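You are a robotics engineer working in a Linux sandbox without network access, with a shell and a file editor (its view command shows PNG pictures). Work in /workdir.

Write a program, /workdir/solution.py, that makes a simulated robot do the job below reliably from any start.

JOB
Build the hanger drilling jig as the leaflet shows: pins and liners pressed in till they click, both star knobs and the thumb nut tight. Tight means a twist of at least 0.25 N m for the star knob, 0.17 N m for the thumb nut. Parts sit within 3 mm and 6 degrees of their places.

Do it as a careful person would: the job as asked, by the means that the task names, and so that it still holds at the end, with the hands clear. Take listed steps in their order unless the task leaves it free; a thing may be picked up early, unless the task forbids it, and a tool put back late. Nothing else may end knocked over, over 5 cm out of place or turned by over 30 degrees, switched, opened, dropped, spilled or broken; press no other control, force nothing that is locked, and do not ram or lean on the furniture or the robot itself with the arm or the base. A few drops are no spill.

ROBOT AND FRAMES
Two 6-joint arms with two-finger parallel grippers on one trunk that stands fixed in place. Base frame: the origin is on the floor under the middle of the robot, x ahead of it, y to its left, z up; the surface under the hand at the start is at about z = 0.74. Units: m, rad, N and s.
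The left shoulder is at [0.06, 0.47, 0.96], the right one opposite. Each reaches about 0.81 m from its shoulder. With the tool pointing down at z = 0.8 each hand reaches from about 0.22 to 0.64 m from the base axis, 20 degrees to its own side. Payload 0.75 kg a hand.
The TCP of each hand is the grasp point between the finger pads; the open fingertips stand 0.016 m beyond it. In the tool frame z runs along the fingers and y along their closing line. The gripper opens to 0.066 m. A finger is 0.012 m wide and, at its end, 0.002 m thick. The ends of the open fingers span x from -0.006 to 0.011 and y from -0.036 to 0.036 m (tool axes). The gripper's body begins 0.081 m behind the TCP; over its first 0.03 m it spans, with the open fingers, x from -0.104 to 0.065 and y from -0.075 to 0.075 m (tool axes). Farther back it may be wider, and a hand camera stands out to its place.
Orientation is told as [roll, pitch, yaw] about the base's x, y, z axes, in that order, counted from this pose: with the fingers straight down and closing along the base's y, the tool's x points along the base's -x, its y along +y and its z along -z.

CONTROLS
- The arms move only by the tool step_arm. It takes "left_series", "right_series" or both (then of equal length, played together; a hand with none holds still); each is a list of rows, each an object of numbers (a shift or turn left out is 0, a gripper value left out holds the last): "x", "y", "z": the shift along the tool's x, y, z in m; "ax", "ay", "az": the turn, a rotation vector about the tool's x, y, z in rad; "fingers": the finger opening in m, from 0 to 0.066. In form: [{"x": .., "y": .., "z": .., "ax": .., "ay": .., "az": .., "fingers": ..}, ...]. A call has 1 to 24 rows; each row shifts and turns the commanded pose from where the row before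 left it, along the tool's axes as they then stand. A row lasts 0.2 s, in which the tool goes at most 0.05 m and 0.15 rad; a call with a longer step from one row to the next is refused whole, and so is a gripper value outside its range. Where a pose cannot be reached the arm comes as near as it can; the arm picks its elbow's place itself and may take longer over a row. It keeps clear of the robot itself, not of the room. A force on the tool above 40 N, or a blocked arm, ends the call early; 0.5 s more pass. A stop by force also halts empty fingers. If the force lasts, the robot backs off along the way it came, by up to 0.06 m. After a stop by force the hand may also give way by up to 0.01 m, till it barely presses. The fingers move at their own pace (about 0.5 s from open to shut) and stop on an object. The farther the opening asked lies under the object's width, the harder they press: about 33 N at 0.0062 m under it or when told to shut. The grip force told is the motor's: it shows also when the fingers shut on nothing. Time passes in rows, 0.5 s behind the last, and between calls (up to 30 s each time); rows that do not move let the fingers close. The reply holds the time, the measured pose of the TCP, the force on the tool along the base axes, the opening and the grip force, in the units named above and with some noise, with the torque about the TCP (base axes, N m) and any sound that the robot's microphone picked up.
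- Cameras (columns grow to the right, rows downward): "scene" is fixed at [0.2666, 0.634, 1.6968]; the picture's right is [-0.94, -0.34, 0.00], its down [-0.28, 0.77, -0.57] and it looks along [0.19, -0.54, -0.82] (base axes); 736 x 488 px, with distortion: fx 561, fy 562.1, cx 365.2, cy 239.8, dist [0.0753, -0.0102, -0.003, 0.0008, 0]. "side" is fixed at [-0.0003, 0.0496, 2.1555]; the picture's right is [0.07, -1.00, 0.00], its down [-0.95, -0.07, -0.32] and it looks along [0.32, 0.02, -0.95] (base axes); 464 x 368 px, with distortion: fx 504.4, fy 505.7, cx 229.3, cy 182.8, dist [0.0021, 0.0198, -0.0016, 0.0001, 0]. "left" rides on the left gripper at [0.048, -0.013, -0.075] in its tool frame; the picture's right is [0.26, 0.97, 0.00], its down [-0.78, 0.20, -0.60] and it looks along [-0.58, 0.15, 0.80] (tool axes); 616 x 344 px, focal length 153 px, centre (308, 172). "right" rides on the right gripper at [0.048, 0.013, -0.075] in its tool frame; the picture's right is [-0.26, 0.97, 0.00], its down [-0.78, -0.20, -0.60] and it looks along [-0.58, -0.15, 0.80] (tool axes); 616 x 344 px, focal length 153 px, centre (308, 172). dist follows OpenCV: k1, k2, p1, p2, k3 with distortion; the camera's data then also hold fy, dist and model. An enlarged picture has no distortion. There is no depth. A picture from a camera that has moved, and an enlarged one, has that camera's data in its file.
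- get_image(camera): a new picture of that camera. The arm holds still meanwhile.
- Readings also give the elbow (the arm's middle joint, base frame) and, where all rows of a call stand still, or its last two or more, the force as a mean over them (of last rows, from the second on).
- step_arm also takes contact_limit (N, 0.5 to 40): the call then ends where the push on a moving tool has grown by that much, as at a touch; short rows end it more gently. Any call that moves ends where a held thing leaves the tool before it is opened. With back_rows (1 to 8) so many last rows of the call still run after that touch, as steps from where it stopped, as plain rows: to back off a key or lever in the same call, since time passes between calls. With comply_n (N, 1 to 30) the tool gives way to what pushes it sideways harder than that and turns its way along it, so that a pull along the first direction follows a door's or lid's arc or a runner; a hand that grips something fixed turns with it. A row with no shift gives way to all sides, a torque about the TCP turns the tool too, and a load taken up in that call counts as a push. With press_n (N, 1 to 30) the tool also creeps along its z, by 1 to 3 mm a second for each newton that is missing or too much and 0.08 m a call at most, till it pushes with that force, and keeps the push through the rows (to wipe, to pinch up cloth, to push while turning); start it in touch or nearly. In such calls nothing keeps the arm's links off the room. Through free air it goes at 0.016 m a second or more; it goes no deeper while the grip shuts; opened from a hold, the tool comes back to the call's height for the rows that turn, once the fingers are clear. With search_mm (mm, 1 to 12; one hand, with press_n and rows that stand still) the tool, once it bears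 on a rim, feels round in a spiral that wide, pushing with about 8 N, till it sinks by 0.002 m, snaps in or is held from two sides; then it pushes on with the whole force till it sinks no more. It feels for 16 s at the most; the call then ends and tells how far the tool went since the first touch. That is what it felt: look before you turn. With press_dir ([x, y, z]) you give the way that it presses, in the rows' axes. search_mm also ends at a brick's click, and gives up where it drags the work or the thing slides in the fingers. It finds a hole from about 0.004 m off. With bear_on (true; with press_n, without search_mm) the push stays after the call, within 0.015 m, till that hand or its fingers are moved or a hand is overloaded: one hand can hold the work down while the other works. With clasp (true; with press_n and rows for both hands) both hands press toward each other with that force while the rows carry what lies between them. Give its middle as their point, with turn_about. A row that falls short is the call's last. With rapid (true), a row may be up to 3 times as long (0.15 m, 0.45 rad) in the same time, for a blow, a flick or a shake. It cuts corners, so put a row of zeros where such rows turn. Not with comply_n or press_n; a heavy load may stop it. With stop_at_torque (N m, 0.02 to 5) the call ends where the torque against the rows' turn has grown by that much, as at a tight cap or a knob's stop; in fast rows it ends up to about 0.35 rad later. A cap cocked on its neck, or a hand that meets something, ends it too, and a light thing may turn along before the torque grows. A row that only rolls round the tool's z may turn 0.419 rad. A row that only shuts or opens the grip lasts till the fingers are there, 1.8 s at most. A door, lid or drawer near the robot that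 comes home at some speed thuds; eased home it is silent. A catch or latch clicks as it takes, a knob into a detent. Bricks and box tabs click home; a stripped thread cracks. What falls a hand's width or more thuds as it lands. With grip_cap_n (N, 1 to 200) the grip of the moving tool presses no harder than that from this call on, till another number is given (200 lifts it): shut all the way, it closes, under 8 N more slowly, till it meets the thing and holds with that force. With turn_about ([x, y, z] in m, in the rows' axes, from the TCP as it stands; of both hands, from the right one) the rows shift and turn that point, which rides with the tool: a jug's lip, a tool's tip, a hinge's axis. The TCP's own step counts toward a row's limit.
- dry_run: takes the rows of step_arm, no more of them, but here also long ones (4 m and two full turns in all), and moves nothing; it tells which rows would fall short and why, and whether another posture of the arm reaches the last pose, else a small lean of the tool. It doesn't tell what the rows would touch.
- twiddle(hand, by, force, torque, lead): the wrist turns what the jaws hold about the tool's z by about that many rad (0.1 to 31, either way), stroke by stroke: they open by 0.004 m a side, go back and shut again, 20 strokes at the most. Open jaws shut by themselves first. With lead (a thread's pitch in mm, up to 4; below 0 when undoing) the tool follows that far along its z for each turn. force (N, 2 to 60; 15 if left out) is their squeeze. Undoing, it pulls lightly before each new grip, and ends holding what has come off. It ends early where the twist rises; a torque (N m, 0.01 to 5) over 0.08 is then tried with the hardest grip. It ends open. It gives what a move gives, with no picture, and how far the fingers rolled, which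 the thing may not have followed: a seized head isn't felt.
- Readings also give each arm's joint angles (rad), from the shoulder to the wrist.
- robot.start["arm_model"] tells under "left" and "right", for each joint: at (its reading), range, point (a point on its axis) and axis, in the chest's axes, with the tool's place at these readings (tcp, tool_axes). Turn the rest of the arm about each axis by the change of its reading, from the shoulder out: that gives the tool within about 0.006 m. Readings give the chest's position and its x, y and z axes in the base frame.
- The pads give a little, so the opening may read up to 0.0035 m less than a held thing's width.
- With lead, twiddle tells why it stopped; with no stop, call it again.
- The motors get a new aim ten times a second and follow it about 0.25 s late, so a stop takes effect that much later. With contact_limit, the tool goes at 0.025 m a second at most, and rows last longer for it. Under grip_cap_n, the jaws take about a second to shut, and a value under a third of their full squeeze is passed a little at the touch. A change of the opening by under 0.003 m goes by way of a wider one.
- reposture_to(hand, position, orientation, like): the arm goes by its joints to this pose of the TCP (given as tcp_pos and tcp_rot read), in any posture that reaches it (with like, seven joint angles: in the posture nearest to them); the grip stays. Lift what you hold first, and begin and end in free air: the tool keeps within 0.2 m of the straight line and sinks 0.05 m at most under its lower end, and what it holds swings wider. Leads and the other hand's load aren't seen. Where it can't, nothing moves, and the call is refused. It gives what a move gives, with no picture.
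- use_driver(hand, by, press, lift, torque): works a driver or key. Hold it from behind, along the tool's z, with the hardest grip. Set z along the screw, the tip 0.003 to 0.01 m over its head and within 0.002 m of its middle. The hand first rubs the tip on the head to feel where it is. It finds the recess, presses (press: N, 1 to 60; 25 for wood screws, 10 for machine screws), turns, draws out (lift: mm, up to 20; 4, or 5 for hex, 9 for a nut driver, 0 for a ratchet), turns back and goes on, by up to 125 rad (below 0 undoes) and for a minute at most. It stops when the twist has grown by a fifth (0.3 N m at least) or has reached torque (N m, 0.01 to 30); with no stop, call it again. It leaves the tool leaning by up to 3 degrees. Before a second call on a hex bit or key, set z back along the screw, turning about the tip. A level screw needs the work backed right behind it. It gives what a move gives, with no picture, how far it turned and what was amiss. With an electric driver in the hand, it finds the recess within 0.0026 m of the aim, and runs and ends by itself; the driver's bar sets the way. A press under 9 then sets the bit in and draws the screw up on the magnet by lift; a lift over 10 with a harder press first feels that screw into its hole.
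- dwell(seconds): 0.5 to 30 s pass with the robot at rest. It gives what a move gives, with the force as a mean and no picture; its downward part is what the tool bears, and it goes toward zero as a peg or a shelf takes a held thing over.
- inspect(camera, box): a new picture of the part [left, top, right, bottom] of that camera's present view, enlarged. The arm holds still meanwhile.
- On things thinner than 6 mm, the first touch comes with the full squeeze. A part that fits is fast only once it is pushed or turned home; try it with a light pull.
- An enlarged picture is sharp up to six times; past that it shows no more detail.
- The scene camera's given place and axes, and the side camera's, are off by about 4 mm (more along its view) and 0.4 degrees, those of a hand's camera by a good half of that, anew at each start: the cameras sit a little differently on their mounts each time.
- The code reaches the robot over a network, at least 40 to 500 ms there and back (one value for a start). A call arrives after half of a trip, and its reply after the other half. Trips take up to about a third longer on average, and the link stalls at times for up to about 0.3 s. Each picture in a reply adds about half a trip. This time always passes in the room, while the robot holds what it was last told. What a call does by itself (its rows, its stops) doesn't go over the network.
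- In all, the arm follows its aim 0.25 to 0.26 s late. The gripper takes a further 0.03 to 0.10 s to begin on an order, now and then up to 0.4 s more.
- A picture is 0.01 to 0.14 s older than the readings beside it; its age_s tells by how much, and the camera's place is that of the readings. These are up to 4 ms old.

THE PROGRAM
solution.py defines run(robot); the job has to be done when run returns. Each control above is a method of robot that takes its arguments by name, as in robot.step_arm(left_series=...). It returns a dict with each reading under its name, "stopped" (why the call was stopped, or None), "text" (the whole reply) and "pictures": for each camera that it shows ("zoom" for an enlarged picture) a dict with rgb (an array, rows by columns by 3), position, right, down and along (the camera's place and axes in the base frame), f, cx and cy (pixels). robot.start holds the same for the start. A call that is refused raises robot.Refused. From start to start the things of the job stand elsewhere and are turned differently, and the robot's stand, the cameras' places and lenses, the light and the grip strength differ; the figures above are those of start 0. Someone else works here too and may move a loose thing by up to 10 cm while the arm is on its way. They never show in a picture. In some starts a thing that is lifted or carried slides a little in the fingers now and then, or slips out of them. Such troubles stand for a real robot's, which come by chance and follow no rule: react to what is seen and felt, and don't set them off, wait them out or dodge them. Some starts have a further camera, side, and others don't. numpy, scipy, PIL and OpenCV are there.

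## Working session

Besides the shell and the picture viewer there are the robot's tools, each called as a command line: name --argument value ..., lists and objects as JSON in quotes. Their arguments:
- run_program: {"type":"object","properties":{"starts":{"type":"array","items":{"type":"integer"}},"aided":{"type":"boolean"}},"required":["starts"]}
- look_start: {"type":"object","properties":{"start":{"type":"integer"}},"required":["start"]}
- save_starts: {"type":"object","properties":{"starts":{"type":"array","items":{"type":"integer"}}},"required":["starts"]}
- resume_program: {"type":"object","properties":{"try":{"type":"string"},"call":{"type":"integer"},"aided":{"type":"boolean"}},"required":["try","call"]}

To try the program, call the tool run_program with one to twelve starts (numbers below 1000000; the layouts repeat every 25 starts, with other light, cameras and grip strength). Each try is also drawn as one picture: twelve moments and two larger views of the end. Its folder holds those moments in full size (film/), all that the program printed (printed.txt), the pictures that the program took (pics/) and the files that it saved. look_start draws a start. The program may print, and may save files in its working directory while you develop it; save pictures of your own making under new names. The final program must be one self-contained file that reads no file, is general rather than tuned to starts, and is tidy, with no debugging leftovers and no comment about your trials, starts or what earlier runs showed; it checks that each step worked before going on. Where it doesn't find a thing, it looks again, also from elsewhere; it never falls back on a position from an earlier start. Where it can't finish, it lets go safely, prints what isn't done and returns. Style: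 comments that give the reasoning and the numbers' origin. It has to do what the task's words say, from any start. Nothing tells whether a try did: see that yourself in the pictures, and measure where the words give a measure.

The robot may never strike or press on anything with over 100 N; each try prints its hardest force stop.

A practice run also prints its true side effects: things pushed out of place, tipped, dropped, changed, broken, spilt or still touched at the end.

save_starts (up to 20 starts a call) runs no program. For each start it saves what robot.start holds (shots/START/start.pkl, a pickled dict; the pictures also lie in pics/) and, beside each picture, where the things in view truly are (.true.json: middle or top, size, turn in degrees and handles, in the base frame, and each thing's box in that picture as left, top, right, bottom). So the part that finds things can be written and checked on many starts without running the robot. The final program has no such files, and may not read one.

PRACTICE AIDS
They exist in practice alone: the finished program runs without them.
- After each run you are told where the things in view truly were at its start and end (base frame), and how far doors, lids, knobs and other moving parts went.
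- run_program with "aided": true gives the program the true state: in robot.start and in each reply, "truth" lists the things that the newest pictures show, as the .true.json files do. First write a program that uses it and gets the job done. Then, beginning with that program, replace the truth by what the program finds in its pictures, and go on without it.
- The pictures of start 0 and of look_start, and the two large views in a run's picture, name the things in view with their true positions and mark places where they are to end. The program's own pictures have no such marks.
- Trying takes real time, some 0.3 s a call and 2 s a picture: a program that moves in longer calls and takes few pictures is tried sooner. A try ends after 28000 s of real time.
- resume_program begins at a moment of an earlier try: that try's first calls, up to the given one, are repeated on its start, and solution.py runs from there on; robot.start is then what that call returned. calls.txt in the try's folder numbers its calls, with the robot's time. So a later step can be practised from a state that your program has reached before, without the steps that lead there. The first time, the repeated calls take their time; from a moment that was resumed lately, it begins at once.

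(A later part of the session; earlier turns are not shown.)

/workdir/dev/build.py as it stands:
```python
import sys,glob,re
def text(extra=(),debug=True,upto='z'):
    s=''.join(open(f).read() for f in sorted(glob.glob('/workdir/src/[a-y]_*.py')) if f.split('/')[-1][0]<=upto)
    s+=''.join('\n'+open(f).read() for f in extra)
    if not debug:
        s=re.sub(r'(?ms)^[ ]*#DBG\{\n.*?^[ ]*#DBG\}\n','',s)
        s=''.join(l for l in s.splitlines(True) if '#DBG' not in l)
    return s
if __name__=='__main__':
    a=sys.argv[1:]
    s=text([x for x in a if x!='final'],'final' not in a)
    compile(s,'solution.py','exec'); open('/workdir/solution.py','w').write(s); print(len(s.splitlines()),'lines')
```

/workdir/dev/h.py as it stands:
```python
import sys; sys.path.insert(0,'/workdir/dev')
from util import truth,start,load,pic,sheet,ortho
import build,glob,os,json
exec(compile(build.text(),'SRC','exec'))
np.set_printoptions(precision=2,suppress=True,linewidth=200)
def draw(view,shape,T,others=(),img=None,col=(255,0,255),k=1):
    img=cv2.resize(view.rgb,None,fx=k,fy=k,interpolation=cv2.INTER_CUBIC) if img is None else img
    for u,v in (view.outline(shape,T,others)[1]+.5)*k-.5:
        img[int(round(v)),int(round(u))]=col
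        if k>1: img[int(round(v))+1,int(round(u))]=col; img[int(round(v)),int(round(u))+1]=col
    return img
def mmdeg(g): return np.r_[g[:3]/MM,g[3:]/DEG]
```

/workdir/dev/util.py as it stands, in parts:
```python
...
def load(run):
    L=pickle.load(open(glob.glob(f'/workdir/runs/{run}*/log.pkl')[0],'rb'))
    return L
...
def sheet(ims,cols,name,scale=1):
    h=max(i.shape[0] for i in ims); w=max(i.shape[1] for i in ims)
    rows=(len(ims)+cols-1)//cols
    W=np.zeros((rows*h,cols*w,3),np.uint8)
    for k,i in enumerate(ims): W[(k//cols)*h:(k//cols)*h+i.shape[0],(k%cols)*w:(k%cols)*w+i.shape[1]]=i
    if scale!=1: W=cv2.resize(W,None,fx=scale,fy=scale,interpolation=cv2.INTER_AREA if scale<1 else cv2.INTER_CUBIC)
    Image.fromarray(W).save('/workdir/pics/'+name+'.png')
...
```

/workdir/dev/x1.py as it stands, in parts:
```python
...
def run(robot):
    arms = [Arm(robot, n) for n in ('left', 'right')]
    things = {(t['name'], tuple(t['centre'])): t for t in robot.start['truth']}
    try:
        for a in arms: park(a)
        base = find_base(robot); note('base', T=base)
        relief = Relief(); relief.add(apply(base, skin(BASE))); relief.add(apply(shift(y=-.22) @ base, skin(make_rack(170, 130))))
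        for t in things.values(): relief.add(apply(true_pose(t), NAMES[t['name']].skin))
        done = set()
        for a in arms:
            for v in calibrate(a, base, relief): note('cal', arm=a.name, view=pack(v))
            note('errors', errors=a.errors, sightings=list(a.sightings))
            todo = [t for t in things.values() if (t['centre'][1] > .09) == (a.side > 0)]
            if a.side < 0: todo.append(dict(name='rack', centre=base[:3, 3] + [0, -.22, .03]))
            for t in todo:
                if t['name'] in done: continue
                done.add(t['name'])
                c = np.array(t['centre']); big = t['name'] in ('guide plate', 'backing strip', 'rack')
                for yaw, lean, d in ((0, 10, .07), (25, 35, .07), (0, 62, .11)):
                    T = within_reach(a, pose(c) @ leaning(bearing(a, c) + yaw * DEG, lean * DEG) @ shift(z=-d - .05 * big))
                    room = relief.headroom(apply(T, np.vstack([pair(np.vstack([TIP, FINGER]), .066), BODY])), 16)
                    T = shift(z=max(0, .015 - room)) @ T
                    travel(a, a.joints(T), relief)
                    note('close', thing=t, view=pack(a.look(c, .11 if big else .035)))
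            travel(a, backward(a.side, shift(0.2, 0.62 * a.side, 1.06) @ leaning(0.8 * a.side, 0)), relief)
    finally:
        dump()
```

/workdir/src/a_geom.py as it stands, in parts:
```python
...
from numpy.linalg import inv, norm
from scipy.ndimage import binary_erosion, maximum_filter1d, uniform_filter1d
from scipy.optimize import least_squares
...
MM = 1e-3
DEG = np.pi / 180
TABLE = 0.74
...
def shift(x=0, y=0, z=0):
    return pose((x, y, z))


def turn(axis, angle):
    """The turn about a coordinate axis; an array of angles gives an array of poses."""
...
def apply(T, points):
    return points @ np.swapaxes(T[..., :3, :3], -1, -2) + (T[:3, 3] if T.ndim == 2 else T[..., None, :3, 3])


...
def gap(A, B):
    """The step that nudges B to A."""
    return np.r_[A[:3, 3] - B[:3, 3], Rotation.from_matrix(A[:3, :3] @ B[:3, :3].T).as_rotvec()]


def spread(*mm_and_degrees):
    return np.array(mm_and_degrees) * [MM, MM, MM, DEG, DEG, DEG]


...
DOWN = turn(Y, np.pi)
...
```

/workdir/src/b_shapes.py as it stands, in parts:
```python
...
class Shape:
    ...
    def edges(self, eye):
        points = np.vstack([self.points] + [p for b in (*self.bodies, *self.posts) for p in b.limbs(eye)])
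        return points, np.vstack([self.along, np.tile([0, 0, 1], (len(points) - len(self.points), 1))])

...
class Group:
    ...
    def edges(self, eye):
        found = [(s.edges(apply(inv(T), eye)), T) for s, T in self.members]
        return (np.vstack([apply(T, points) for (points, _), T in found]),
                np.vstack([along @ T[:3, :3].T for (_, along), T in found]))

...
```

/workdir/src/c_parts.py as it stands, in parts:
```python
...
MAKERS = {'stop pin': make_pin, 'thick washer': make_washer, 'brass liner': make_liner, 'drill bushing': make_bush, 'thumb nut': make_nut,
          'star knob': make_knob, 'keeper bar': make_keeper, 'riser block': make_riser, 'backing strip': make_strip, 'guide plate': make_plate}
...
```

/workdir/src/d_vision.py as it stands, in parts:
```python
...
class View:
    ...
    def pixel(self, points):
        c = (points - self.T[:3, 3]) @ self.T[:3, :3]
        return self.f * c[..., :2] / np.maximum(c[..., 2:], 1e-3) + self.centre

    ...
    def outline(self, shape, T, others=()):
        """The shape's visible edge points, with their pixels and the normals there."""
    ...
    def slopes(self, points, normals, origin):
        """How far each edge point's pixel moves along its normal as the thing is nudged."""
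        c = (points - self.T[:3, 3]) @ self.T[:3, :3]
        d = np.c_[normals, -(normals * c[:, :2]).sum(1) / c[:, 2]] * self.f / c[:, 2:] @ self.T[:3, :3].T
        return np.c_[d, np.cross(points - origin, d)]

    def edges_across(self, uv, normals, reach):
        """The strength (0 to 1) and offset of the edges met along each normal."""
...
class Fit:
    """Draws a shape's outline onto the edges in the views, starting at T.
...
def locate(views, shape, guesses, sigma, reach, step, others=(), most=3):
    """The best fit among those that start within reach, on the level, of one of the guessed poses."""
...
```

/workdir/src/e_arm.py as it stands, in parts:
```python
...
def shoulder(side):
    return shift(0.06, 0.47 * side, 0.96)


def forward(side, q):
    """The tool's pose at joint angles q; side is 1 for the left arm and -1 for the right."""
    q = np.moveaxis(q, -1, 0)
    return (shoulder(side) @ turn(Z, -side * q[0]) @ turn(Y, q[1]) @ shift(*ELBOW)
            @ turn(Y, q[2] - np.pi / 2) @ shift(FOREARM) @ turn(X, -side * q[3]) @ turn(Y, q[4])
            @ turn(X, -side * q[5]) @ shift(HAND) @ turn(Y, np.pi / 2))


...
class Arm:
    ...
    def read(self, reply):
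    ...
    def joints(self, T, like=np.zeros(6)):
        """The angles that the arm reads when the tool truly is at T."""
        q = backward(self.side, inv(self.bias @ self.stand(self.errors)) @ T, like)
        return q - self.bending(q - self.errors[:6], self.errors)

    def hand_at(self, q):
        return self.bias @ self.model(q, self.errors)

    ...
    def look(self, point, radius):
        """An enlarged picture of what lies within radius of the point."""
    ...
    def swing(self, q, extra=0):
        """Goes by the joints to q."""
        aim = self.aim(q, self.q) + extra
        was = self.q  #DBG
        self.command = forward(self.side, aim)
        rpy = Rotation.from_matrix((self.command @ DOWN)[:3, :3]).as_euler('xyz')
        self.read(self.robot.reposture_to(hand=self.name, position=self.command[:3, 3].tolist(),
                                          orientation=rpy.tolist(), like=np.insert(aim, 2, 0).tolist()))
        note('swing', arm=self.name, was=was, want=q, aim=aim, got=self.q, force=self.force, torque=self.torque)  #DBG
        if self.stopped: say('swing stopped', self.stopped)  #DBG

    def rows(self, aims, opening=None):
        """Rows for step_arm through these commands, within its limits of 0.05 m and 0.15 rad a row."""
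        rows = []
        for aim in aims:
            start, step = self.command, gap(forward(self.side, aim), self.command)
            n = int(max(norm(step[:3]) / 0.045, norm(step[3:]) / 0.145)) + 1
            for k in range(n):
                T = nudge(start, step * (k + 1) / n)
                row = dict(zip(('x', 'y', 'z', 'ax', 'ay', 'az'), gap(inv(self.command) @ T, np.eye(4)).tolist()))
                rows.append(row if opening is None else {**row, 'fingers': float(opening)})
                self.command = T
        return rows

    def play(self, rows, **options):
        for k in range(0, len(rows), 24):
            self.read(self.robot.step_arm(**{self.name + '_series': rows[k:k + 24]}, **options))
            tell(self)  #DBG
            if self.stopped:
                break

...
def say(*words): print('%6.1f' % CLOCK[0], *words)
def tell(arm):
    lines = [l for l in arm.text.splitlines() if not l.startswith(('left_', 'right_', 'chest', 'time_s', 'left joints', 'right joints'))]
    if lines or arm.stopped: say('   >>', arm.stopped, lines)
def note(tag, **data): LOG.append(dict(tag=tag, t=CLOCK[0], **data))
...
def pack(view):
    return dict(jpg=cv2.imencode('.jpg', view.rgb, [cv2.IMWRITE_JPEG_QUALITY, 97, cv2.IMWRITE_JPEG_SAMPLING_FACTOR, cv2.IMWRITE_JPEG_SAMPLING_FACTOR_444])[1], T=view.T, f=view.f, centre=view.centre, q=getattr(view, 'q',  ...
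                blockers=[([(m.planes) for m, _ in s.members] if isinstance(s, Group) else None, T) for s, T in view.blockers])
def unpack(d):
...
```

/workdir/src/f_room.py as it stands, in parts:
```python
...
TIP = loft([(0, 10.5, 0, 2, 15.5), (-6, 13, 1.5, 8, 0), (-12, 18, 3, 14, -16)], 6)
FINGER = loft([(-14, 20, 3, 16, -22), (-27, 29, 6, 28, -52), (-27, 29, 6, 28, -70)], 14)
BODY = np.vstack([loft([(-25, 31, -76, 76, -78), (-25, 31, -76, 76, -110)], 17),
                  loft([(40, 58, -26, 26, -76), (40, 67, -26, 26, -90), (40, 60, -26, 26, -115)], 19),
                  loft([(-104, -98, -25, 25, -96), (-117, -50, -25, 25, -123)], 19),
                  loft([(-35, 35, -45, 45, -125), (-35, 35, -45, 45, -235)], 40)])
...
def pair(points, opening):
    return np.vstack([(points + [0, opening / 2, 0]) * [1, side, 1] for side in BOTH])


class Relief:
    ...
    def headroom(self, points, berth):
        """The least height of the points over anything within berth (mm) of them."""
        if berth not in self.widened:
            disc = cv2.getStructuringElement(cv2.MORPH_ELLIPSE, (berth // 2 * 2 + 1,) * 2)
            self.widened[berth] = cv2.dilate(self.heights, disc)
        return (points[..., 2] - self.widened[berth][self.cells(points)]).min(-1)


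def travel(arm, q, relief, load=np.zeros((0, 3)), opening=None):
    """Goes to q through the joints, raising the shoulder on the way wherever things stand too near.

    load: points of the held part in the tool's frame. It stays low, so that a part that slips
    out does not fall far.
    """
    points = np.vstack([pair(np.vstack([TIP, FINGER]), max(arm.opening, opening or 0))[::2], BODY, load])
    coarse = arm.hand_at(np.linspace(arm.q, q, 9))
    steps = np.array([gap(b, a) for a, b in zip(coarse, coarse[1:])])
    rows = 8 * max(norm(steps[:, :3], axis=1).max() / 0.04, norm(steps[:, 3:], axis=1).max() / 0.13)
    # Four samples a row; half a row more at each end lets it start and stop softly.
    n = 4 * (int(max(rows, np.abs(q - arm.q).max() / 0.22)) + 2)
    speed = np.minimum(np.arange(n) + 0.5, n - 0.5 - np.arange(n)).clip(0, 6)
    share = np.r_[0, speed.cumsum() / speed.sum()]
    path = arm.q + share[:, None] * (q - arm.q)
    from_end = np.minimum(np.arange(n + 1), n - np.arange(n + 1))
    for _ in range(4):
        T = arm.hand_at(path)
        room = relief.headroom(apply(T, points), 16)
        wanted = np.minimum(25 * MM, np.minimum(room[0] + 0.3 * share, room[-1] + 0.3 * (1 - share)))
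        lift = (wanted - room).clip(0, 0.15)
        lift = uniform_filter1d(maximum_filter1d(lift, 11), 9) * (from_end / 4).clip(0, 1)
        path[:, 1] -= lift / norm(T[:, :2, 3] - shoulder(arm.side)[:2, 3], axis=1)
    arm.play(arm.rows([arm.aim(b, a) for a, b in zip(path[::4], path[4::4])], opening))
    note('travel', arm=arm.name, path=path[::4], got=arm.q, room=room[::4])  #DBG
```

```bash
cd /workdir; head -32 runs/014_start2/printed.txt | cut -c1-330; cat > /tmp/t2.py <<'EOF'
exec(open('/workdir/dev/h.py').read())
L=load('014')
for e in L:
    if e['tag']=='travel' and 25<e['t']<85:
        print(e['t'],len(e['path']),e['path'][-1],'err',((e['got']-e['path'][-1])*1e3).round(),'room',(e['room'][[0,-1]]*1e3).round(),(e['room'].min()*1e3).round(),forward(1,e['path'][-1])[:3,3])
EOF
python3 /tmp/t2.py
```

```text
   5.6 base [526.8  58.8 742.8  -0.4  -0.   -0.2] 0.7728200856223767
  12.8 sight left [ 5.   2.7  5.1  0.9 -3.7 -3.5] 0.77 1660
  16.3 sight left [ 1.7 -0.2  4.5  0.2 -0.2  0.2] 0.77 1740
  20.6 sight left [ 1.  -0.9  2.  -0.5 -0.3 -0.1] 0.79 1588
  24.6 sight left [-1.   0.8 -0.1 -0.1  0.2  0.1] 0.78 1449
  28.0 sight left [-0.5 -0.5 -0.1 -0.1  0.1  0. ] 0.75 1466
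  31.3 sight left [-0.8 -1.  -0.  -0.1 -0.1  0. ] 0.78 1552
  33.8 sight left [0.  0.1 0.4 0.3 0.1 0.1] 0.76 1510
  36.5 sight left [ 0.2  1.9 -1.8 -0.1 -0.1  0. ] 0.75 1597
  36.5 errors [-5.6 -3.   1.6 36.1 39.8 50.8 15.8 -7.1  0.1  3.5  0.2  0.7  0.9 -0.6 -2.8  2.3 -2.8 -0.3  3.9  3.4  3.9] misfit 0.86
  43.5    >> None ["left hand out of reach, approached as far as the arm can: row 2 (row 2: the arm would meet the robot's body; short by 0.012 m and 0.052 rad)"]
  46.1    >> stopped in row 9 (left hand): the force on the tool passed its limit at 48 N (the readings are from after the stop); the commanded pose is now the measured one ['stops so far: 1, the hardest at 48 N', 'stopped in row 9 (left hand): the force on the tool passed its limit at 48 N (the readings are from after the stop)
  47.5    >> stopped in row 3 (left hand): the force on the tool passed its limit at 41 N (the readings are from after the stop); the commanded pose is now the measured one ['stops so far: 2, the hardest at 48 N', 'stopped in row 3 (left hand): the force on the tool passed its limit at 41 N (the readings are from after the stop)
  49.4    >> None ['left hand out of reach, approached as far as the arm can: row 6 (row 6: joint 2 at its end (1 is at the shoulder); short by 0.021 m and 0.087 rad)', 'stops so far: 2, the hardest at 48 N']
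  50.4    >> None ['left hand out of reach, approached as far as the arm can: row 1 (row 1: joint 2 at its end (1 is at the shoulder); short by 0.018 m and 0.14 rad)', 'stops so far: 2, the hardest at 48 N']
  51.1    >> None ['stops so far: 2, the hardest at 48 N']
  52.2    >> None ['left hand out of reach, approached as far as the arm can: row 1 (row 1: joint 2 at its end (1 is at the shoulder); short by 0.031 m and 0.105 rad)', 'stops so far: 2, the hardest at 48 N']
  53.4    >> None ["left hand out of reach, approached as far as the arm can: row 3 (row 3: the arm would meet the robot's body; short by 0.018 m and 0.07 rad)", 'stops so far: 2, the hardest at 48 N']
  54.6    >> None ['left hand out of reach, approached as far as the arm can: row 2 (row 2: joint 2 at its end (1 is at the shoulder); short by 0.032 m and 0.14 rad)', 'heard: thud', 'stops so far: 2, the hardest at 48 N']
  55.4    >> None ['left hand out of reach, approached as far as the arm can: row 1 (row 1: joint 2 at its end (1 is at the shoulder); short by 0.03 m and 0.122 rad)', 'stops so far: 2, the hardest at 48 N']
  56.2    >> None ['left hand out of reach, approached as far as the arm can: row 1 (row 1: joint 2 at its end (1 is at the shoulder); short by 0.033 m and 0.122 rad)', 'stops so far: 2, the hardest at 48 N']
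  57.2    >> stopped in row 2 (left hand): the force on the tool passed its limit at 40 N (the readings are from after the stop); the commanded pose is now the measured one ['stops so far: 3, the hardest at 48 N', 'stopped in row 2 (left hand): the force on the tool passed its limit at 40 N (the readings are from after the stop)
  58.1    >> None ['left hand out of reach, approached as far as the arm can: row 1 (row 1: joint 2 at its end (1 is at the shoulder); short by 0.023 m and 0.122 rad)', 'stops so far: 3, the hardest at 48 N']
  59.3    >> None ["left hand out of reach, approached as far as the arm can: row 3 (row 3: the arm would meet the robot's body; short by 0.004 m and 0.052 rad)", 'stops so far: 3, the hardest at 48 N']
  60.3    >> None ["left hand out of reach, approached as far as the arm can: row 1 (row 1: the arm would meet the robot's body; short by 0.014 m and 0.14 rad)", 'stops so far: 3, the hardest at 48 N']
  61.0    >> None ["left hand out of reach, approached as far as the arm can: row 1 (row 1: the arm would meet the robot's body; short by 0.01 m and 0.087 rad)", 'stops so far: 3, the hardest at 48 N']
  62.0    >> None ["left hand out of reach, approached as far as the arm can: row 1 (row 1: the arm would meet the robot's body; short by 0.008 m and 0.14 rad)", 'stops so far: 3, the hardest at 48 N']
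  64.4    >> None ['stops so far: 3, the hardest at 48 N']
  66.0    >> None ['left hand out of reach, approached as far as the arm can: row 4 (row 4: joint 5 at its end (1 is at the shoulder); short by 0.005 m and 0.052 rad)', 'stops so far: 3, the hardest at 48 N']
  66.9    >> None ['left hand out of reach, approached as far as the arm can: row 1 (row 1: joint 5 at its end (1 is at the shoulder); short by 0.028 m and 0.14 rad)', 'stops so far: 3, the hardest at 48 N']
  68.5    >> None ['stops so far: 3, the hardest at 48 N']
  69.5    >> None ['left hand out of reach, approached as far as the arm can: row 1 (row 1: joint 5 at its end (1 is at the shoulder); short by 0.006 m and 0.035 rad)', 'stops so far: 3, the hardest at 48 N']
28.0 12 [ 0.74  0.68  0.98 -0.03  1.44 -0.04] err [ 0. -3.  7.  5. -1. -1.] room [152. 114.] 114.0 [0.47 0.11 0.93]
31.3 12 [ 0.63  0.69  0.98  0.14  1.39 -1.39] err [ 2. -0.  7.  2. -3.  1.] room [113. 132.] 83.0 [0.49 0.12 0.93]
33.8 8 [ 0.39  0.48  1.47  0.63  0.97 -1.49] err [ 1.  4. -4. -5. -4. -2.] room [129. 147.] 72.0 [0.51 0.18 0.92]
36.5 9 [ 0.74  0.26  2.1   0.92 -0.05 -0.99] err [ 0. -2.  0. -4.  5. 11.] room [145.  96.] 49.0 [0.43 0.14 0.89]
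39.4 9 [ 0.81  0.04  2.24 -0.04  0.64 -0.03] err [-3. -3.  1. -3. -1.  6.] room [98. 74.] 74.0 [0.3  0.23 0.87]
42.4 12 [ 1.2  -0.04  2.62 -1.35  0.42  1.98] err [ 0.  2. -3.  9. -2. -3.] room [70. 43.] 42.0 [0.24 0.23 0.84]
43.5 25 [ 0.95  0.87  3.15  0.12 -1.99  0.09] err [  246.  -883.  -508. -1415.  2316.  1841.] room [43. 64.] 25.0 [0.2  0.31 0.83]
46.1 11 [ 0.43  0.42  1.62 -0.03  0.88 -0.05] err [ 493.  254.   23. -165.  263.  862.] room [ 59. 109.] 32.0 [0.51 0.27 0.88]
47.5 11 [ 0.65  0.26  2.11 -0.99  0.4   1.43] err [ 291.  477. -562.  801.  880. -443.] room [-21.  87.] -21.0 [0.45 0.25 0.86]
49.4 16 [ 0.43  0.33  2.72 -0.04 -1.02 -0.05] err [  608.   865. -1931.   297.  3088.  1107.] room [-22.  28.] -22.0 [0.39 0.31 0.84]
51.1 13 [ 0.41 -0.17  2.64 -0.03  0.45 -0.06] err [  665.  1331. -1804.   279.  1583.  1109.] room [-4. 28.] -4.0 [0.28 0.38 0.83]
53.4 25 [ 0.99 -0.15  2.93 -1.6   0.47  2.43] err [   91.  1183. -1822.  1888.  1390. -1408.] room [ 3. 14.] 3.0 [0.24 0.37 0.82]
57.2 46 [-2.73  1.    3.14 -0.01  0.06  3.07] err [ 3806.   224. -2328.   395.  1980. -1977.] room [10. 59.] -7.0 [0.19 0.41 0.81]
59.3 16 [ 0.95  0.37  1.9  -0.04  0.65 -0.03] err [ 153.  725. -914.  273. 1283.  837.] room [-31.  37.] -31.0 [0.32 0.12 0.83]
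61.0 22 [ 1.17  0.29  2.27 -1.4   0.34  1.88] err [  -67.   801. -1276.  1634.  1599. -1074.] room [-15.  57.] -15.0 [0.28 0.13 0.82]
64.4 20 [ 0.97  0.46  2.75  0.01 -1.19 -0.05] err [  231.  -129. -1132.   -20.  2722.   443.] room [-15.  18.] -15.0 [0.26 0.19 0.82]
66.0 8 [ 0.83  0.39  1.87 -0.04  0.67 -0.03] err [ 352.  434. -904.  186. 1508.  500.] room [169.  35.] 35.0 [0.36 0.15 0.83]
68.5 24 [ 1.04  0.3   2.24 -1.36  0.33  1.82] err [   90.   348. -1071.  1770.  1730. -1301.] room [147.  22.] 22.0 [0.32 0.15 0.82]
71.3 19 [ 0.85  0.45  2.73 -0.   -1.15 -0.05] err [  216.   -90. -1537.   317.  3234.   302.] room [174.  16.] 16.0 [0.29 0.2  0.82]
74.0 20 [-0.82 -0.51  2.05  0.    1.6  -0.02] err [1619.  586. -506.   89.  406.  407.] room [307. 304.] 272.0 [0.2  0.62 1.06]
80.8 29 [0.85 0.61 1.01 0.   1.09 0.  ] err [ -4.   8. -13.  -2.   6.  -0.] room [305. 189.] 182.0 [0.46 0.02 0.98]
84.4 6 [ 0.89  0.07  1.77 -0.08  0.63 -0.  ] err [-5.  3. -2. -3.  3.  1.] room [179. 247.] 179.0 [0.38 0.09 1.02]
```

```bash
cd /workdir; cat > dev/dims.py <<'EOF'
exec(open('/workdir/dev/h.py').read())
import inspect as _i
from scipy.spatial import cKDTree
def fit_dims(make,views,T,free,dims=None,iters=6):
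    D={k:p.default for k,p in _i.signature(make).parameters.items()}; D.update(dims or {})
    Ts=[T]*len(views); sig=spread(1.,1.,1.,.3,.3,1)
    for it in range(iters):
        S=make(**D); S2=[make(**{**D,k:D[k]+.004}) for k in free]
        Hs=np.eye(len(free))/1.5**2; g=np.zeros(len(free)); scs=[]
        T=Fit(views,S,T,spread(5,5,1,.3,.3,10),reaches=(12,8)).T
        for i,v in enumerate(views):
            f=Fit([v],S,T,sig,reaches=(12,6,4)); Ts[i]=f.T; scs.append(f.score)
            P,uv,n=v.outline(S,f.T); J=v.slopes(P,n,f.T[:3,3]); le=apply(inv(f.T),v.T[:3,3]); Pl=apply(inv(f.T),P); K=[]
            for s2 in S2:
                A=np.vstack([s2.all_points,s2.edges(le)[0]]); dd,ii=cKDTree(A).query(Pl)
                K.append(np.where(dd<2e-5,((v.pixel(apply(f.T,A[ii]))-uv)*n).sum(1)/.004,0))
            K=np.array(K).T
            s,where=v.edges_across(uv,n,8); w=s*np.exp(-where**2/(2*(3.5 if it<2 else 1.5)**2)); r=(w*where).sum(1)/(w.sum(1)+1e-9); c=w.sum(1)/(w.sum(1)+.3)/4
            A=(J.T*c)@J+np.diag(sig**-2.); B=(J.T*c)@K
            Hs+=(K.T*c)@K-B.T@np.linalg.solve(A,B); g+=K.T@(c*r)-B.T@np.linalg.solve(A,J.T@(c*r)-gap(f.T,T)/sig**2)
        for k,x in zip(free,np.linalg.solve(Hs,g)): D[k]=D[k]+x
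    print(make.__name__,{k:round(float(x),2) for k,x in D.items()},np.round(scs,2),mmdeg(gap(T,np.eye(4)))[:5])
    return D,Ts
def crop(v,S,T,size=390):
    uv=v.outline(S,T)[1]; c=(uv.min(0)+uv.max(0))/2; r=(uv.max(0)-uv.min(0)).max()*.6; k=size/2/r
    im=cv2.warpAffine(v.rgb,np.array([[k,0,size/2-k*c[0]],[0,k,size/2-k*c[1]]]),(size,size),flags=cv2.INTER_CUBIC)
    for u,w in (uv-c)*k+size/2: im[int(w+.5),int(u+.5)]=(255,0,255); im[int(w+.5),int(u+1.5)]=(255,0,255)
    return im
EOF
cat > /tmp/t3.py <<'EOF'
exec(open('/workdir/dev/dims.py').read())
L=[e for e in load('014') if e['tag']=='close' and e['t']>105]
FREE={'stop pin':'d0 h0','thick washer':'b h d','brass liner':'d0 h0 b h d','drill bushing':'d0 h0 hf d b h','thumb nut':'d0 h0 b d h','star knob':'d0 h0 d lobe','keeper bar':'l0 h0 h b w'}
ims=[]
for name,free in FREE.items():
    E=[e for e in L if e['thing']['name']==name]
    if not E: continue
    t=E[0]['thing']; vs=[unpack(e['view']) for e in E]; S=MAKERS[name]()
    T=shift(*t['centre'][:2],TABLE)@turn(Z,(t['yaw']+90*(name=='keeper bar'))*DEG)
    f=locate(vs,S,[T@turn(Z,a*DEG) for a in (range(0,72,12) if 'knob' in name else [0])],spread(10,10,1,.3,.3,10),.015,.002)
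    print(name,mmdeg(gap(f.T,T)),round(f.score,2))
    D,Ts=fit_dims(MAKERS[name],vs,f.T,free.split())
    ims+=[crop(v,MAKERS[name](**D),T) for v,T in list(zip(vs,Ts))[1:]]
sheet(ims,4,'close')
EOF
python3 /tmp/t3.py
```

```text
thick washer [  5.61 -10.4    1.19   0.4    0.06   0.67] 0.47
make_washer {'d': 24.96, 'b': 10.78, 'h': 8.09, 'c': 0.7} [0.73 0.79 0.83] [329.18 -52.53 741.2    0.54   0.28]
brass liner [0. 0. 0. 0. 0. 0.] 0Traceback (most recent call last):
  File "/tmp/t3.py", line 12, in <module>
    D,Ts=fit_dims(MAKERS[name],vs,f.T,free.split())
         ~~~~~~~~^^^^^^^^^^^^^^^^^^^^^^^^^^^^^^^^^^
  File "<string>", line 18, in fit_dims
  File "SRC", line 339, in edges_across
cv2.error: OpenCV(4.12.0) /io/opencv/modules/imgproc/src/imgwarp.cpp:1703: error: (-215:Assertion failed) !_map1.empty() in function 'remap'
```

View /workdir/pics/close.png

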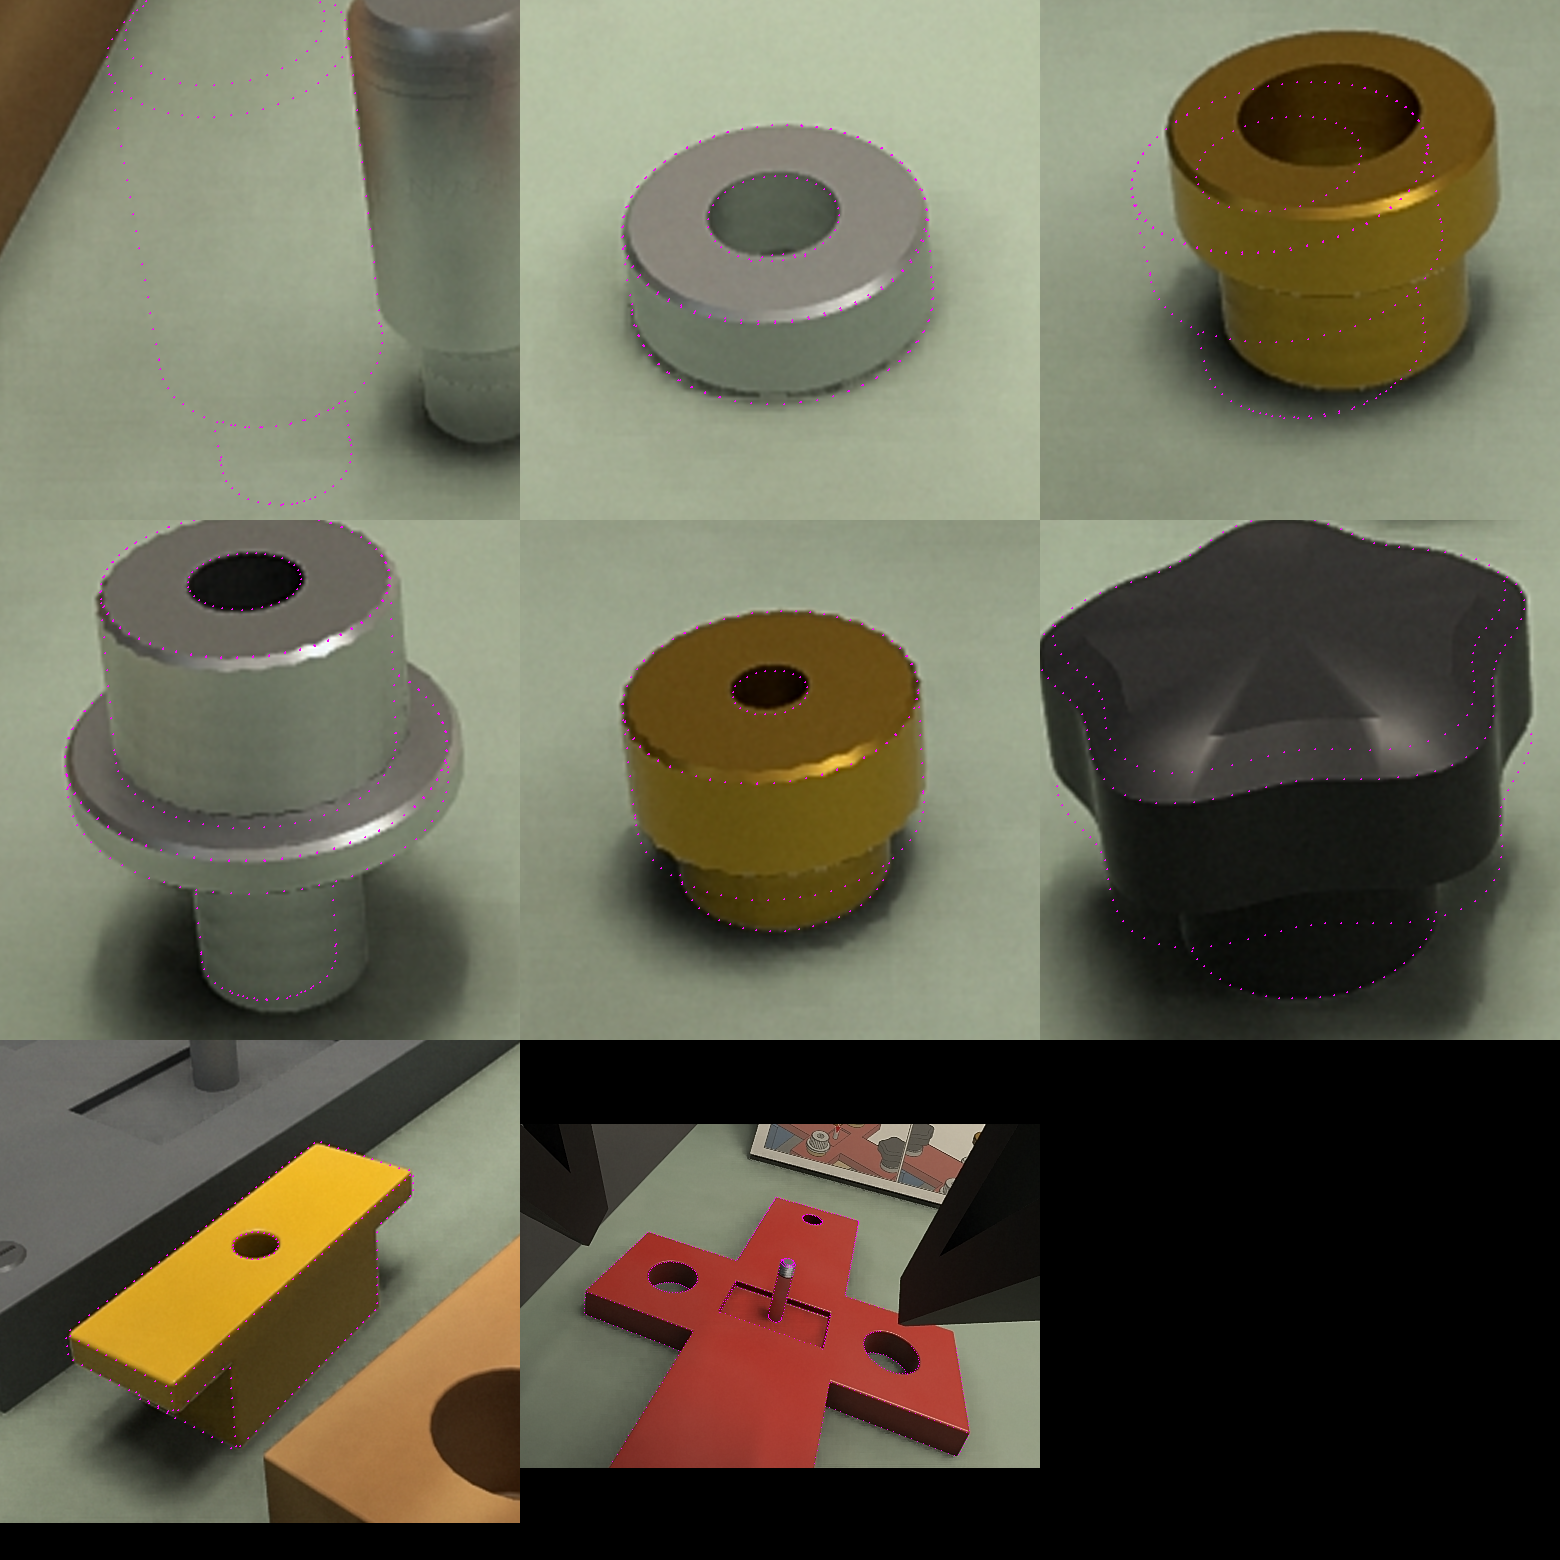

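```bash
cd /workdir; python3 - <<'EOF'
s=open('/workdir/src/f_room.py').read()
a=s.index('def travel(')
s=s[:a]+'''def travel(arm, q, relief, load=np.zeros((0, 3))):
    """Goes to q by the joints, with a stop or two at which the shoulder is raised if things are in the way.

    load: points of the held part in the tool's frame. The way is kept low, so that a part that
    slips out does not fall far.
    """
    points = np.vstack([pair(np.vstack([TIP, FINGER]), arm.opening)[::2], BODY, load])
    start, share = arm.q, np.linspace(0, 1, 41)
    T = arm.hand_at(start + share[:, None] * (q - start))
    room, height = relief.headroom(apply(T, points), 16), T[:, 2, 3]
    wanted = np.minimum(room[0] + 0.2 * share, room[-1] + 0.2 * (1 - share)).clip(None, 25 * MM) - 5 * MM
    # reposture_to takes another way, or none, if the tool would sink 0.05 m under its lower end.
    lift = np.maximum(wanted - room, height[[0, -1]].min() - 0.035 - height).clip(0, 0.15)
    lift = lift / norm(T[:, :2, 3] - shoulder(arm.side)[:2, 3], axis=1)
    stops, raised = (), 0
    if lift.any():
        ways = [(s,) for s in share[4:-1:4]] + [(a, b) for a in (0.02, 0.1, 0.25) for b in (0.75, 0.9, 0.98)]
        needs = [(lift[1:-1] / np.interp(share[1:-1], [0, *w, 1], [0] + [1] * len(w) + [0])).max() for w in ways]
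        raised, stops = min(zip(needs, ways), key=lambda way: way[0] + 0.04 * len(way[1]))
    note('travel', arm=arm.name, start=start, q=q, stops=stops, raised=raised, room=room)  #DBG
    for s in stops:
        arm.swing(start + s * (q - start) - [0, raised, 0, 0, 0, 0])
    arm.swing(q)
'''
open('/workdir/src/f_room.py','w').write(s)
s=open('/workdir/src/e_arm.py').read()
s=s.replace("""            if self.stopped:
                break
""","""            if self.stopped or 'out of reach' in self.text:
                self.command = None
                break
""")
s=s.replace("""        rows = []
        for aim in aims:""","""        if self.command is None:
            self.swing(self.q)
        rows = []
        for aim in aims:""")
s=s.replace("""        self.command = forward(self.side, aim)
        rpy = Rotation.from_matrix((self.command @ DOWN)[:3, :3]).as_euler('xyz')
        self.read(self.robot.reposture_to(hand=self.name, position=self.command[:3, 3].tolist(),
                                          orientation=rpy.tolist(), like=np.insert(aim, 2, 0).tolist()))
""","""        T = forward(self.side, aim)
        rpy = Rotation.from_matrix((T @ DOWN)[:3, :3]).as_euler('xyz')
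        self.read(self.robot.reposture_to(hand=self.name, position=T[:3, 3].tolist(), orientation=rpy.tolist(),
                                          like=np.insert(aim, 2, 0).tolist()))
        self.command = None if self.stopped else T
""").replace("if self.stopped: say('swing stopped', self.stopped)  #DBG","tell(self)  #DBG").replace("'left joints', 'right joints'","'left joints', 'right joints', 'stops so far', 'stopped in'")
open('/workdir/src/e_arm.py','w').write(s)
s=open('/workdir/src/a_geom.py').read()
s=s.replace("binary_erosion, maximum_filter1d, uniform_filter1d","binary_erosion")
open('/workdir/src/a_geom.py','w').write(s)
s=open('/workdir/dev/x1.py').read()
s=s.replace("""                    travel(a, a.joints(T), relief)
                    note('close', thing=t, view=pack(a.look(c, .11 if big else .035)))""","""                    q = a.joints(T)
                    if q[2] > 2.65: say('skip', t['name'], q); continue
                    try: travel(a, q, relief)
                    except robot.Refused as e: say('refused', t['name'], q * 100, e); continue
                    note('close', thing=t, view=pack(a.look(c + [.005, -.007, 0], .11 if big else .04)))""").replace("(0, 62, .11)","(0, 55, .1)")
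s=s.replace("todo = [t for t in things.values() if (t['centre'][1] > .09) == (a.side > 0)]","todo = [t for t in things.values() if (t['name'] in ('guide plate', 'backing strip', 'riser block')) == (a.side > 0)]; todo.sort(key=lambda t: -np.hypot(t['centre'][0] - .06, t['centre'][1] - .47 * a.side) * (a.side > 0 or -1) if a.side > 0 else abs(np.hypot(t['centre'][0] - .06, t['centre'][1] + .47) - .5))")
open('/workdir/dev/x1.py','w').write(s)
EOF
python3 dev/build.py dev/x1.py
```

```text
860 lines
```

run_program --starts '[2]' --aided true

```text
start 2: the program ran to its end; ended at 132 s after 106 calls; force stops 0; side effects: none; picture: runs/015_start2/film.png
truly, at the start (base frame, m): backing strip middle [0.324, 0.209, 0.746], turned 70.0 degrees; guide plate middle [0.532, 0.259, 0.758], turned -15.0 degrees; riser block middle [0.297, 0.369, 0.764], turned -29.0 degrees; thick washer middle [0.324, -0.042, 0.744], turned 168.0 degrees; drill bushing middle [0.336, 0.109, 0.758], turned 138.0 degrees; riser block middle [0.32, 0.285, 0.764], turned -82.0 degrees; thick washer middle [0.317, -0.207, 0.744], turned -135.0 degrees; drill bushing middle [0.331, -0.272, 0.758], turned 37.0 degrees; keeper bar middle [0.398, -0.076, 0.751], turned -11.0 degrees; stop pin middle [0.382, 0.136, 0.76], turned 83.0 degrees; star knob middle [0.514, -0.273, 0.754], turned -38.0 degrees; brass liner middle [0.4, -0.178, 0.75], turned -135.0 degrees; stop pin middle [0.483, -0.071, 0.76], turned 0.0 degrees; star knob middle [0.317, 0.017, 0.754], turned 98.0 degrees; brass liner middle [0.371, 0.005, 0.75], turned -107.0 degrees; thumb nut middle [0.324, -0.131, 0.749], turned 83.0 degrees
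truly, at the end (base frame, m): backing strip middle [0.324, 0.209, 0.746], turned 70.0 degrees; guide plate middle [0.532, 0.259, 0.758], turned -15.0 degrees; riser block middle [0.297, 0.369, 0.764], turned -29.0 degrees; thick washer middle [0.324, -0.042, 0.744], turned 168.0 degrees; drill bushing middle [0.336, 0.109, 0.758], turned 138.0 degrees; riser block middle [0.32, 0.285, 0.764], turned -82.0 degrees; thick washer middle [0.317, -0.207, 0.744], turned -135.0 degrees; drill bushing middle [0.331, -0.272, 0.758], turned 37.0 degrees; keeper bar middle [0.398, -0.076, 0.751], turned -11.0 degrees; stop pin middle [0.382, 0.136, 0.76], turned 83.0 degrees; star knob middle [0.514, -0.273, 0.754], turned -38.0 degrees; brass liner middle [0.4, -0.178, 0.75], turned -135.0 degrees; stop pin middle [0.483, -0.071, 0.76], turned 0.0 degrees; star knob middle [0.317, 0.017, 0.754], turned 98.0 degrees; brass liner middle [0.371, 0.005, 0.75], turned -107.0 degrees; thumb nut middle [0.324, -0.131, 0.749], turned 83.0 degrees
   5.6 base [526.7  58.9 742.8  -0.4  -0.   -0.2] 0.7731657731096498
  10.5 sight left [ 5.   2.8  5.2  1.  -3.7 -3.5] 0.77 1669
  13.9 sight left [ 1.5 -0.2  4.4  0.2 -0.2  0.2] 0.77 1739
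  17.6 sight left [ 0.6 -0.8  1.2 -0.5 -0.3 -0.1] 0.79 1594
  20.8 sight left [-1.4  0.5 -0.2 -0.1  0.3  0.1] 0.78 1431
  23.1 sight left [-0.3 -0.5 -0.1 -0.1  0.1 -0. ] 0.75 1473
  25.5 sight left [-0.9 -0.7 -0.3 -0.1 -0.1  0. ] 0.78 1590
  27.3 sight left [-0.6  0.2  0.5  0.2  0.1  0. ] 0.76 1515
  29.9 sight left [ 1.   1.3 -0.7 -0.1 -0.3 -0. ] 0.75 1570
  29.9 errors [-5.2 -2.1  1.  35.9 39.4 51.9 15.6 -6.6  0.7  3.8  0.3  0.6  0.8 -0.6 -2.3  2.2 -3.2 -0.3  0.7  1.3  3.8] misfit 0.84
  41.4 skip backing strip [ 0.9  0.2  3.1  0.  -1.2 -0. ]
  43.8 skip riser block [ 1.  -0.   2.7  1.5 -0.5 -0.8]
  43.8 skip riser block [ 0.7  0.4  3.1  0.  -1.4 -0. ]
  49.0 sight right [ 0.6 -1.6 -6.1 -4.2 -2.5  3.1] 0.80 1706
  52.5 sight right [-0.3 -0.4 -1.7  0.2 -0.3 -0. ] 0.81 1666
  56.3 sight right [-0.5  0.3  0.5  0.3 -0.1  0. ] 0.79 1656
  59.5 sight right [-0.1  0.5  0.1 -0.2  0.1 -0. ] 0.80 1256
  61.7 sight right [ 0.7  1.3 -0.4  0.1  0.1  0.1] 0.80 1469
  64.1 sight right [-0.1 -0.1  0.8 -0.1 -0.   0.1] 0.78 1374
  65.8 sight right [-0.   0.1 -0.6  0.  -0.2  0.2] 0.79 1632
  68.3 sight right [-0.  -0.7 -0.9  0.1 -0.2 -0.1] 0.79 1637
  68.3 errors [-24.2  -0.1  -5.1  71.1 -23.7  25.   -0.9 -12.7   2.4  -1.8   2.6  -2.9   1.   -0.6   0.9   1.6   1.2   0.3  -2.3   4.3   4.9] misfit 0.69
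  74.1 refused thick washer [106.7  45.8 241.1  -4.2 -66.2  -3.6] it found no way there; nothing moved
 105.8 skip thumb nut [ 1.   0.4  2.7 -0.  -0.8 -0. ]
 131.5 real seconds 158
```

```bash
cd /workdir; cat > /tmp/t3.py <<'EOF'
exec(open('/workdir/dev/dims.py').read())
L=[e for e in load('015') if e['tag']=='close']
FREE={'stop pin':'d0 h0 d h','thick washer':'b h d','brass liner':'d0 h0 b h d','drill bushing':'d0 h0 hf d b h df','thumb nut':'d0 h0 b d h','star knob':'d0 h0 d lobe h','keeper bar':'l0 h0 h b w l','riser block':'l w h b','backing strip':'l w h','guide plate':'h b bl rl rw rz sd sz w w2','rack':'l w h hx hy b0 b1 b2'}
MAKERS['rack']=make_rack
ims=[]
for name,free in FREE.items():
    E=[e for e in L if e['thing']['name']==name]
    t=E[0]['thing']; vs=[unpack(e['view']) for e in E]; S=MAKERS[name]()
    T=shift(t['centre'][0]+.006,t['centre'][1]-.009,TABLE)@turn(Z,(t.get('yaw',0)+90*(name in('keeper bar','riser block','backing strip','guide plate')))*DEG)
    f=locate(vs,S,[T@turn(Z,a*DEG) for a in (range(0,72,12) if 'knob' in name else [0])],spread(10,10,1,.3,.3,10),.02,.002)
    print(name,mmdeg(gap(f.T,T)),round(f.score,2))
    D,Ts=fit_dims(MAKERS[name],vs,f.T,free.split())
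    ims+=[crop(v,MAKERS[name](**D),T) for v,T in list(zip(vs,Ts))[-1:]]
    if name=='rack': ims.append(crop(vs[0],MAKERS[name](**D),Ts[0]))
sheet(ims,4,'close2')
EOF
python3 /tmp/t3.py
```

```text
stop pin [ 0.14 -2.8   1.63 -0.21  0.21 -0.07] 0.43
make_pin {'d0': 9.8, 'h0': 11.41, 'd': 15.72, 'h': 39.57, 'c': 1.0, 'cb': 0.6, 'c0': 1.0} [0.58 0.54 0.64] [488.92 -82.96 741.72  -0.09  -0.05]
thick washer [ 0.08 -0.99  0.53  0.23  0.27  1.28] 0.44
make_washer {'d': 25.0, 'b': 10.75, 'h': 8.17, 'c': 0.7} [0.74 0.77] [329.87 -52.13 740.48  -0.77  -0.97]
brass liner [-0.01 -1.84  2.19  0.13 -0.04  0.3 ] 0.48
make_liner {'d0': 19.6, 'h0': 12.03, 'd': 25.59, 'h': 19.49, 'b': 14.02, 'c': 0.7, 'c0': 0.8} [0.75 0.79 0.83] [ 405.75 -188.83  742.33    0.59    0.25]
drill bushing [-0.93 -1.76  1.15 -0.32  0.61 -2.14] 0.36
make_bush {'d0': 14.07, 'h0': 19.26, 'df': 31.81, 'hf': 22.8, 'd': 23.63, 'h': 36.75, 'b': 9.04, 'c': 0.7, 'c0': 0.8} [0.7  0.75 0.79] [341.19  98.59 740.81   0.42   0.  ]
thumb nut [ 1.25 -0.8   0.69  0.31 -0.17  0.13] 0.45
make_nut {'d0': 18.3, 'h0': 7.9, 'd': 24.74, 'h': 17.58, 'b': 6.31, 'c': 0.7} [0.74 0.83] [ 330.74 -140.65  740.75   -0.33   -0.28]
star knob [ 0.31 -3.13  1.86  0.17  0.59 54.2 ] 0.33
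make_knob {'d0': 21.63, 'h0': 15.54, 'd': 37.85, 'h': 27.59, 'lobe': 1.77, 'c': 2.0} [0.61 0.63 0.6 ] [ 520.31 -284.85  742.7     0.23   -0.41]
keeper bar [ 0.95 -1.47  1.33  0.17 -0.47 -0.03] 0.53
make_keeper {'l0': 38.45, 'h0': 16.03, 'l': 62.15, 'w': 19.62, 'h': 20.75, 'b': 6.93} [0.85 0.88 0.82] [404.68 -86.46 741.9   -0.5   -1.9 ]
riser block [ 3.63 -1.34 -0.55  0.04  0.54 -0.67] 0.76
make_riser {'l': 59.23, 'w': 25.83, 'h': 49.88, 'b': 11.38} [0.81] [329.4  274.54 738.61  -0.26   0.19]
backing strip [ 1.55 -1.6  -0.45 -0.13 -0.13 -0.4 ] 0.72
make_strip {'l': 131.8, 'w': 40.15, 'h': 10.48} [0.95 0.96] [332.13 198.08 740.43   0.65   0.47]
guide plate [ 2.09 -1.72  1.65 -0.14  0.06 -0.58] 0.74
make_plate {'l': 200.0, 'w': 49.93, 'l2': 140.0, 'w2': 49.98, 'h': 10.7, 'b': 10.83, 'sy': 85.0, 'bl': 19.72, 'lx': 45.0, 'rl': 41.08, 'rw': 21.12, 'rz': 8.82, 'sd': 5.04, 'sz': 35.51} [0.87 0.83 0.87] [540.03 248.31 742.32  -0.11   0.12]
rack [ -4.11 -10.16  -0.17  -0.34  -0.26  -0.55] 0.33
make_rack {'l': 160.72, 'w': 112.97, 'h': 29.27, 'hx': 54.85, 'hy': 25.71, 'b0': 21.43, 'b1': 13.52, 'b2': 11.68} [0.45 0.49 0.49] [ 533.86 -177.87  738.05   -0.25   -1.04]
```

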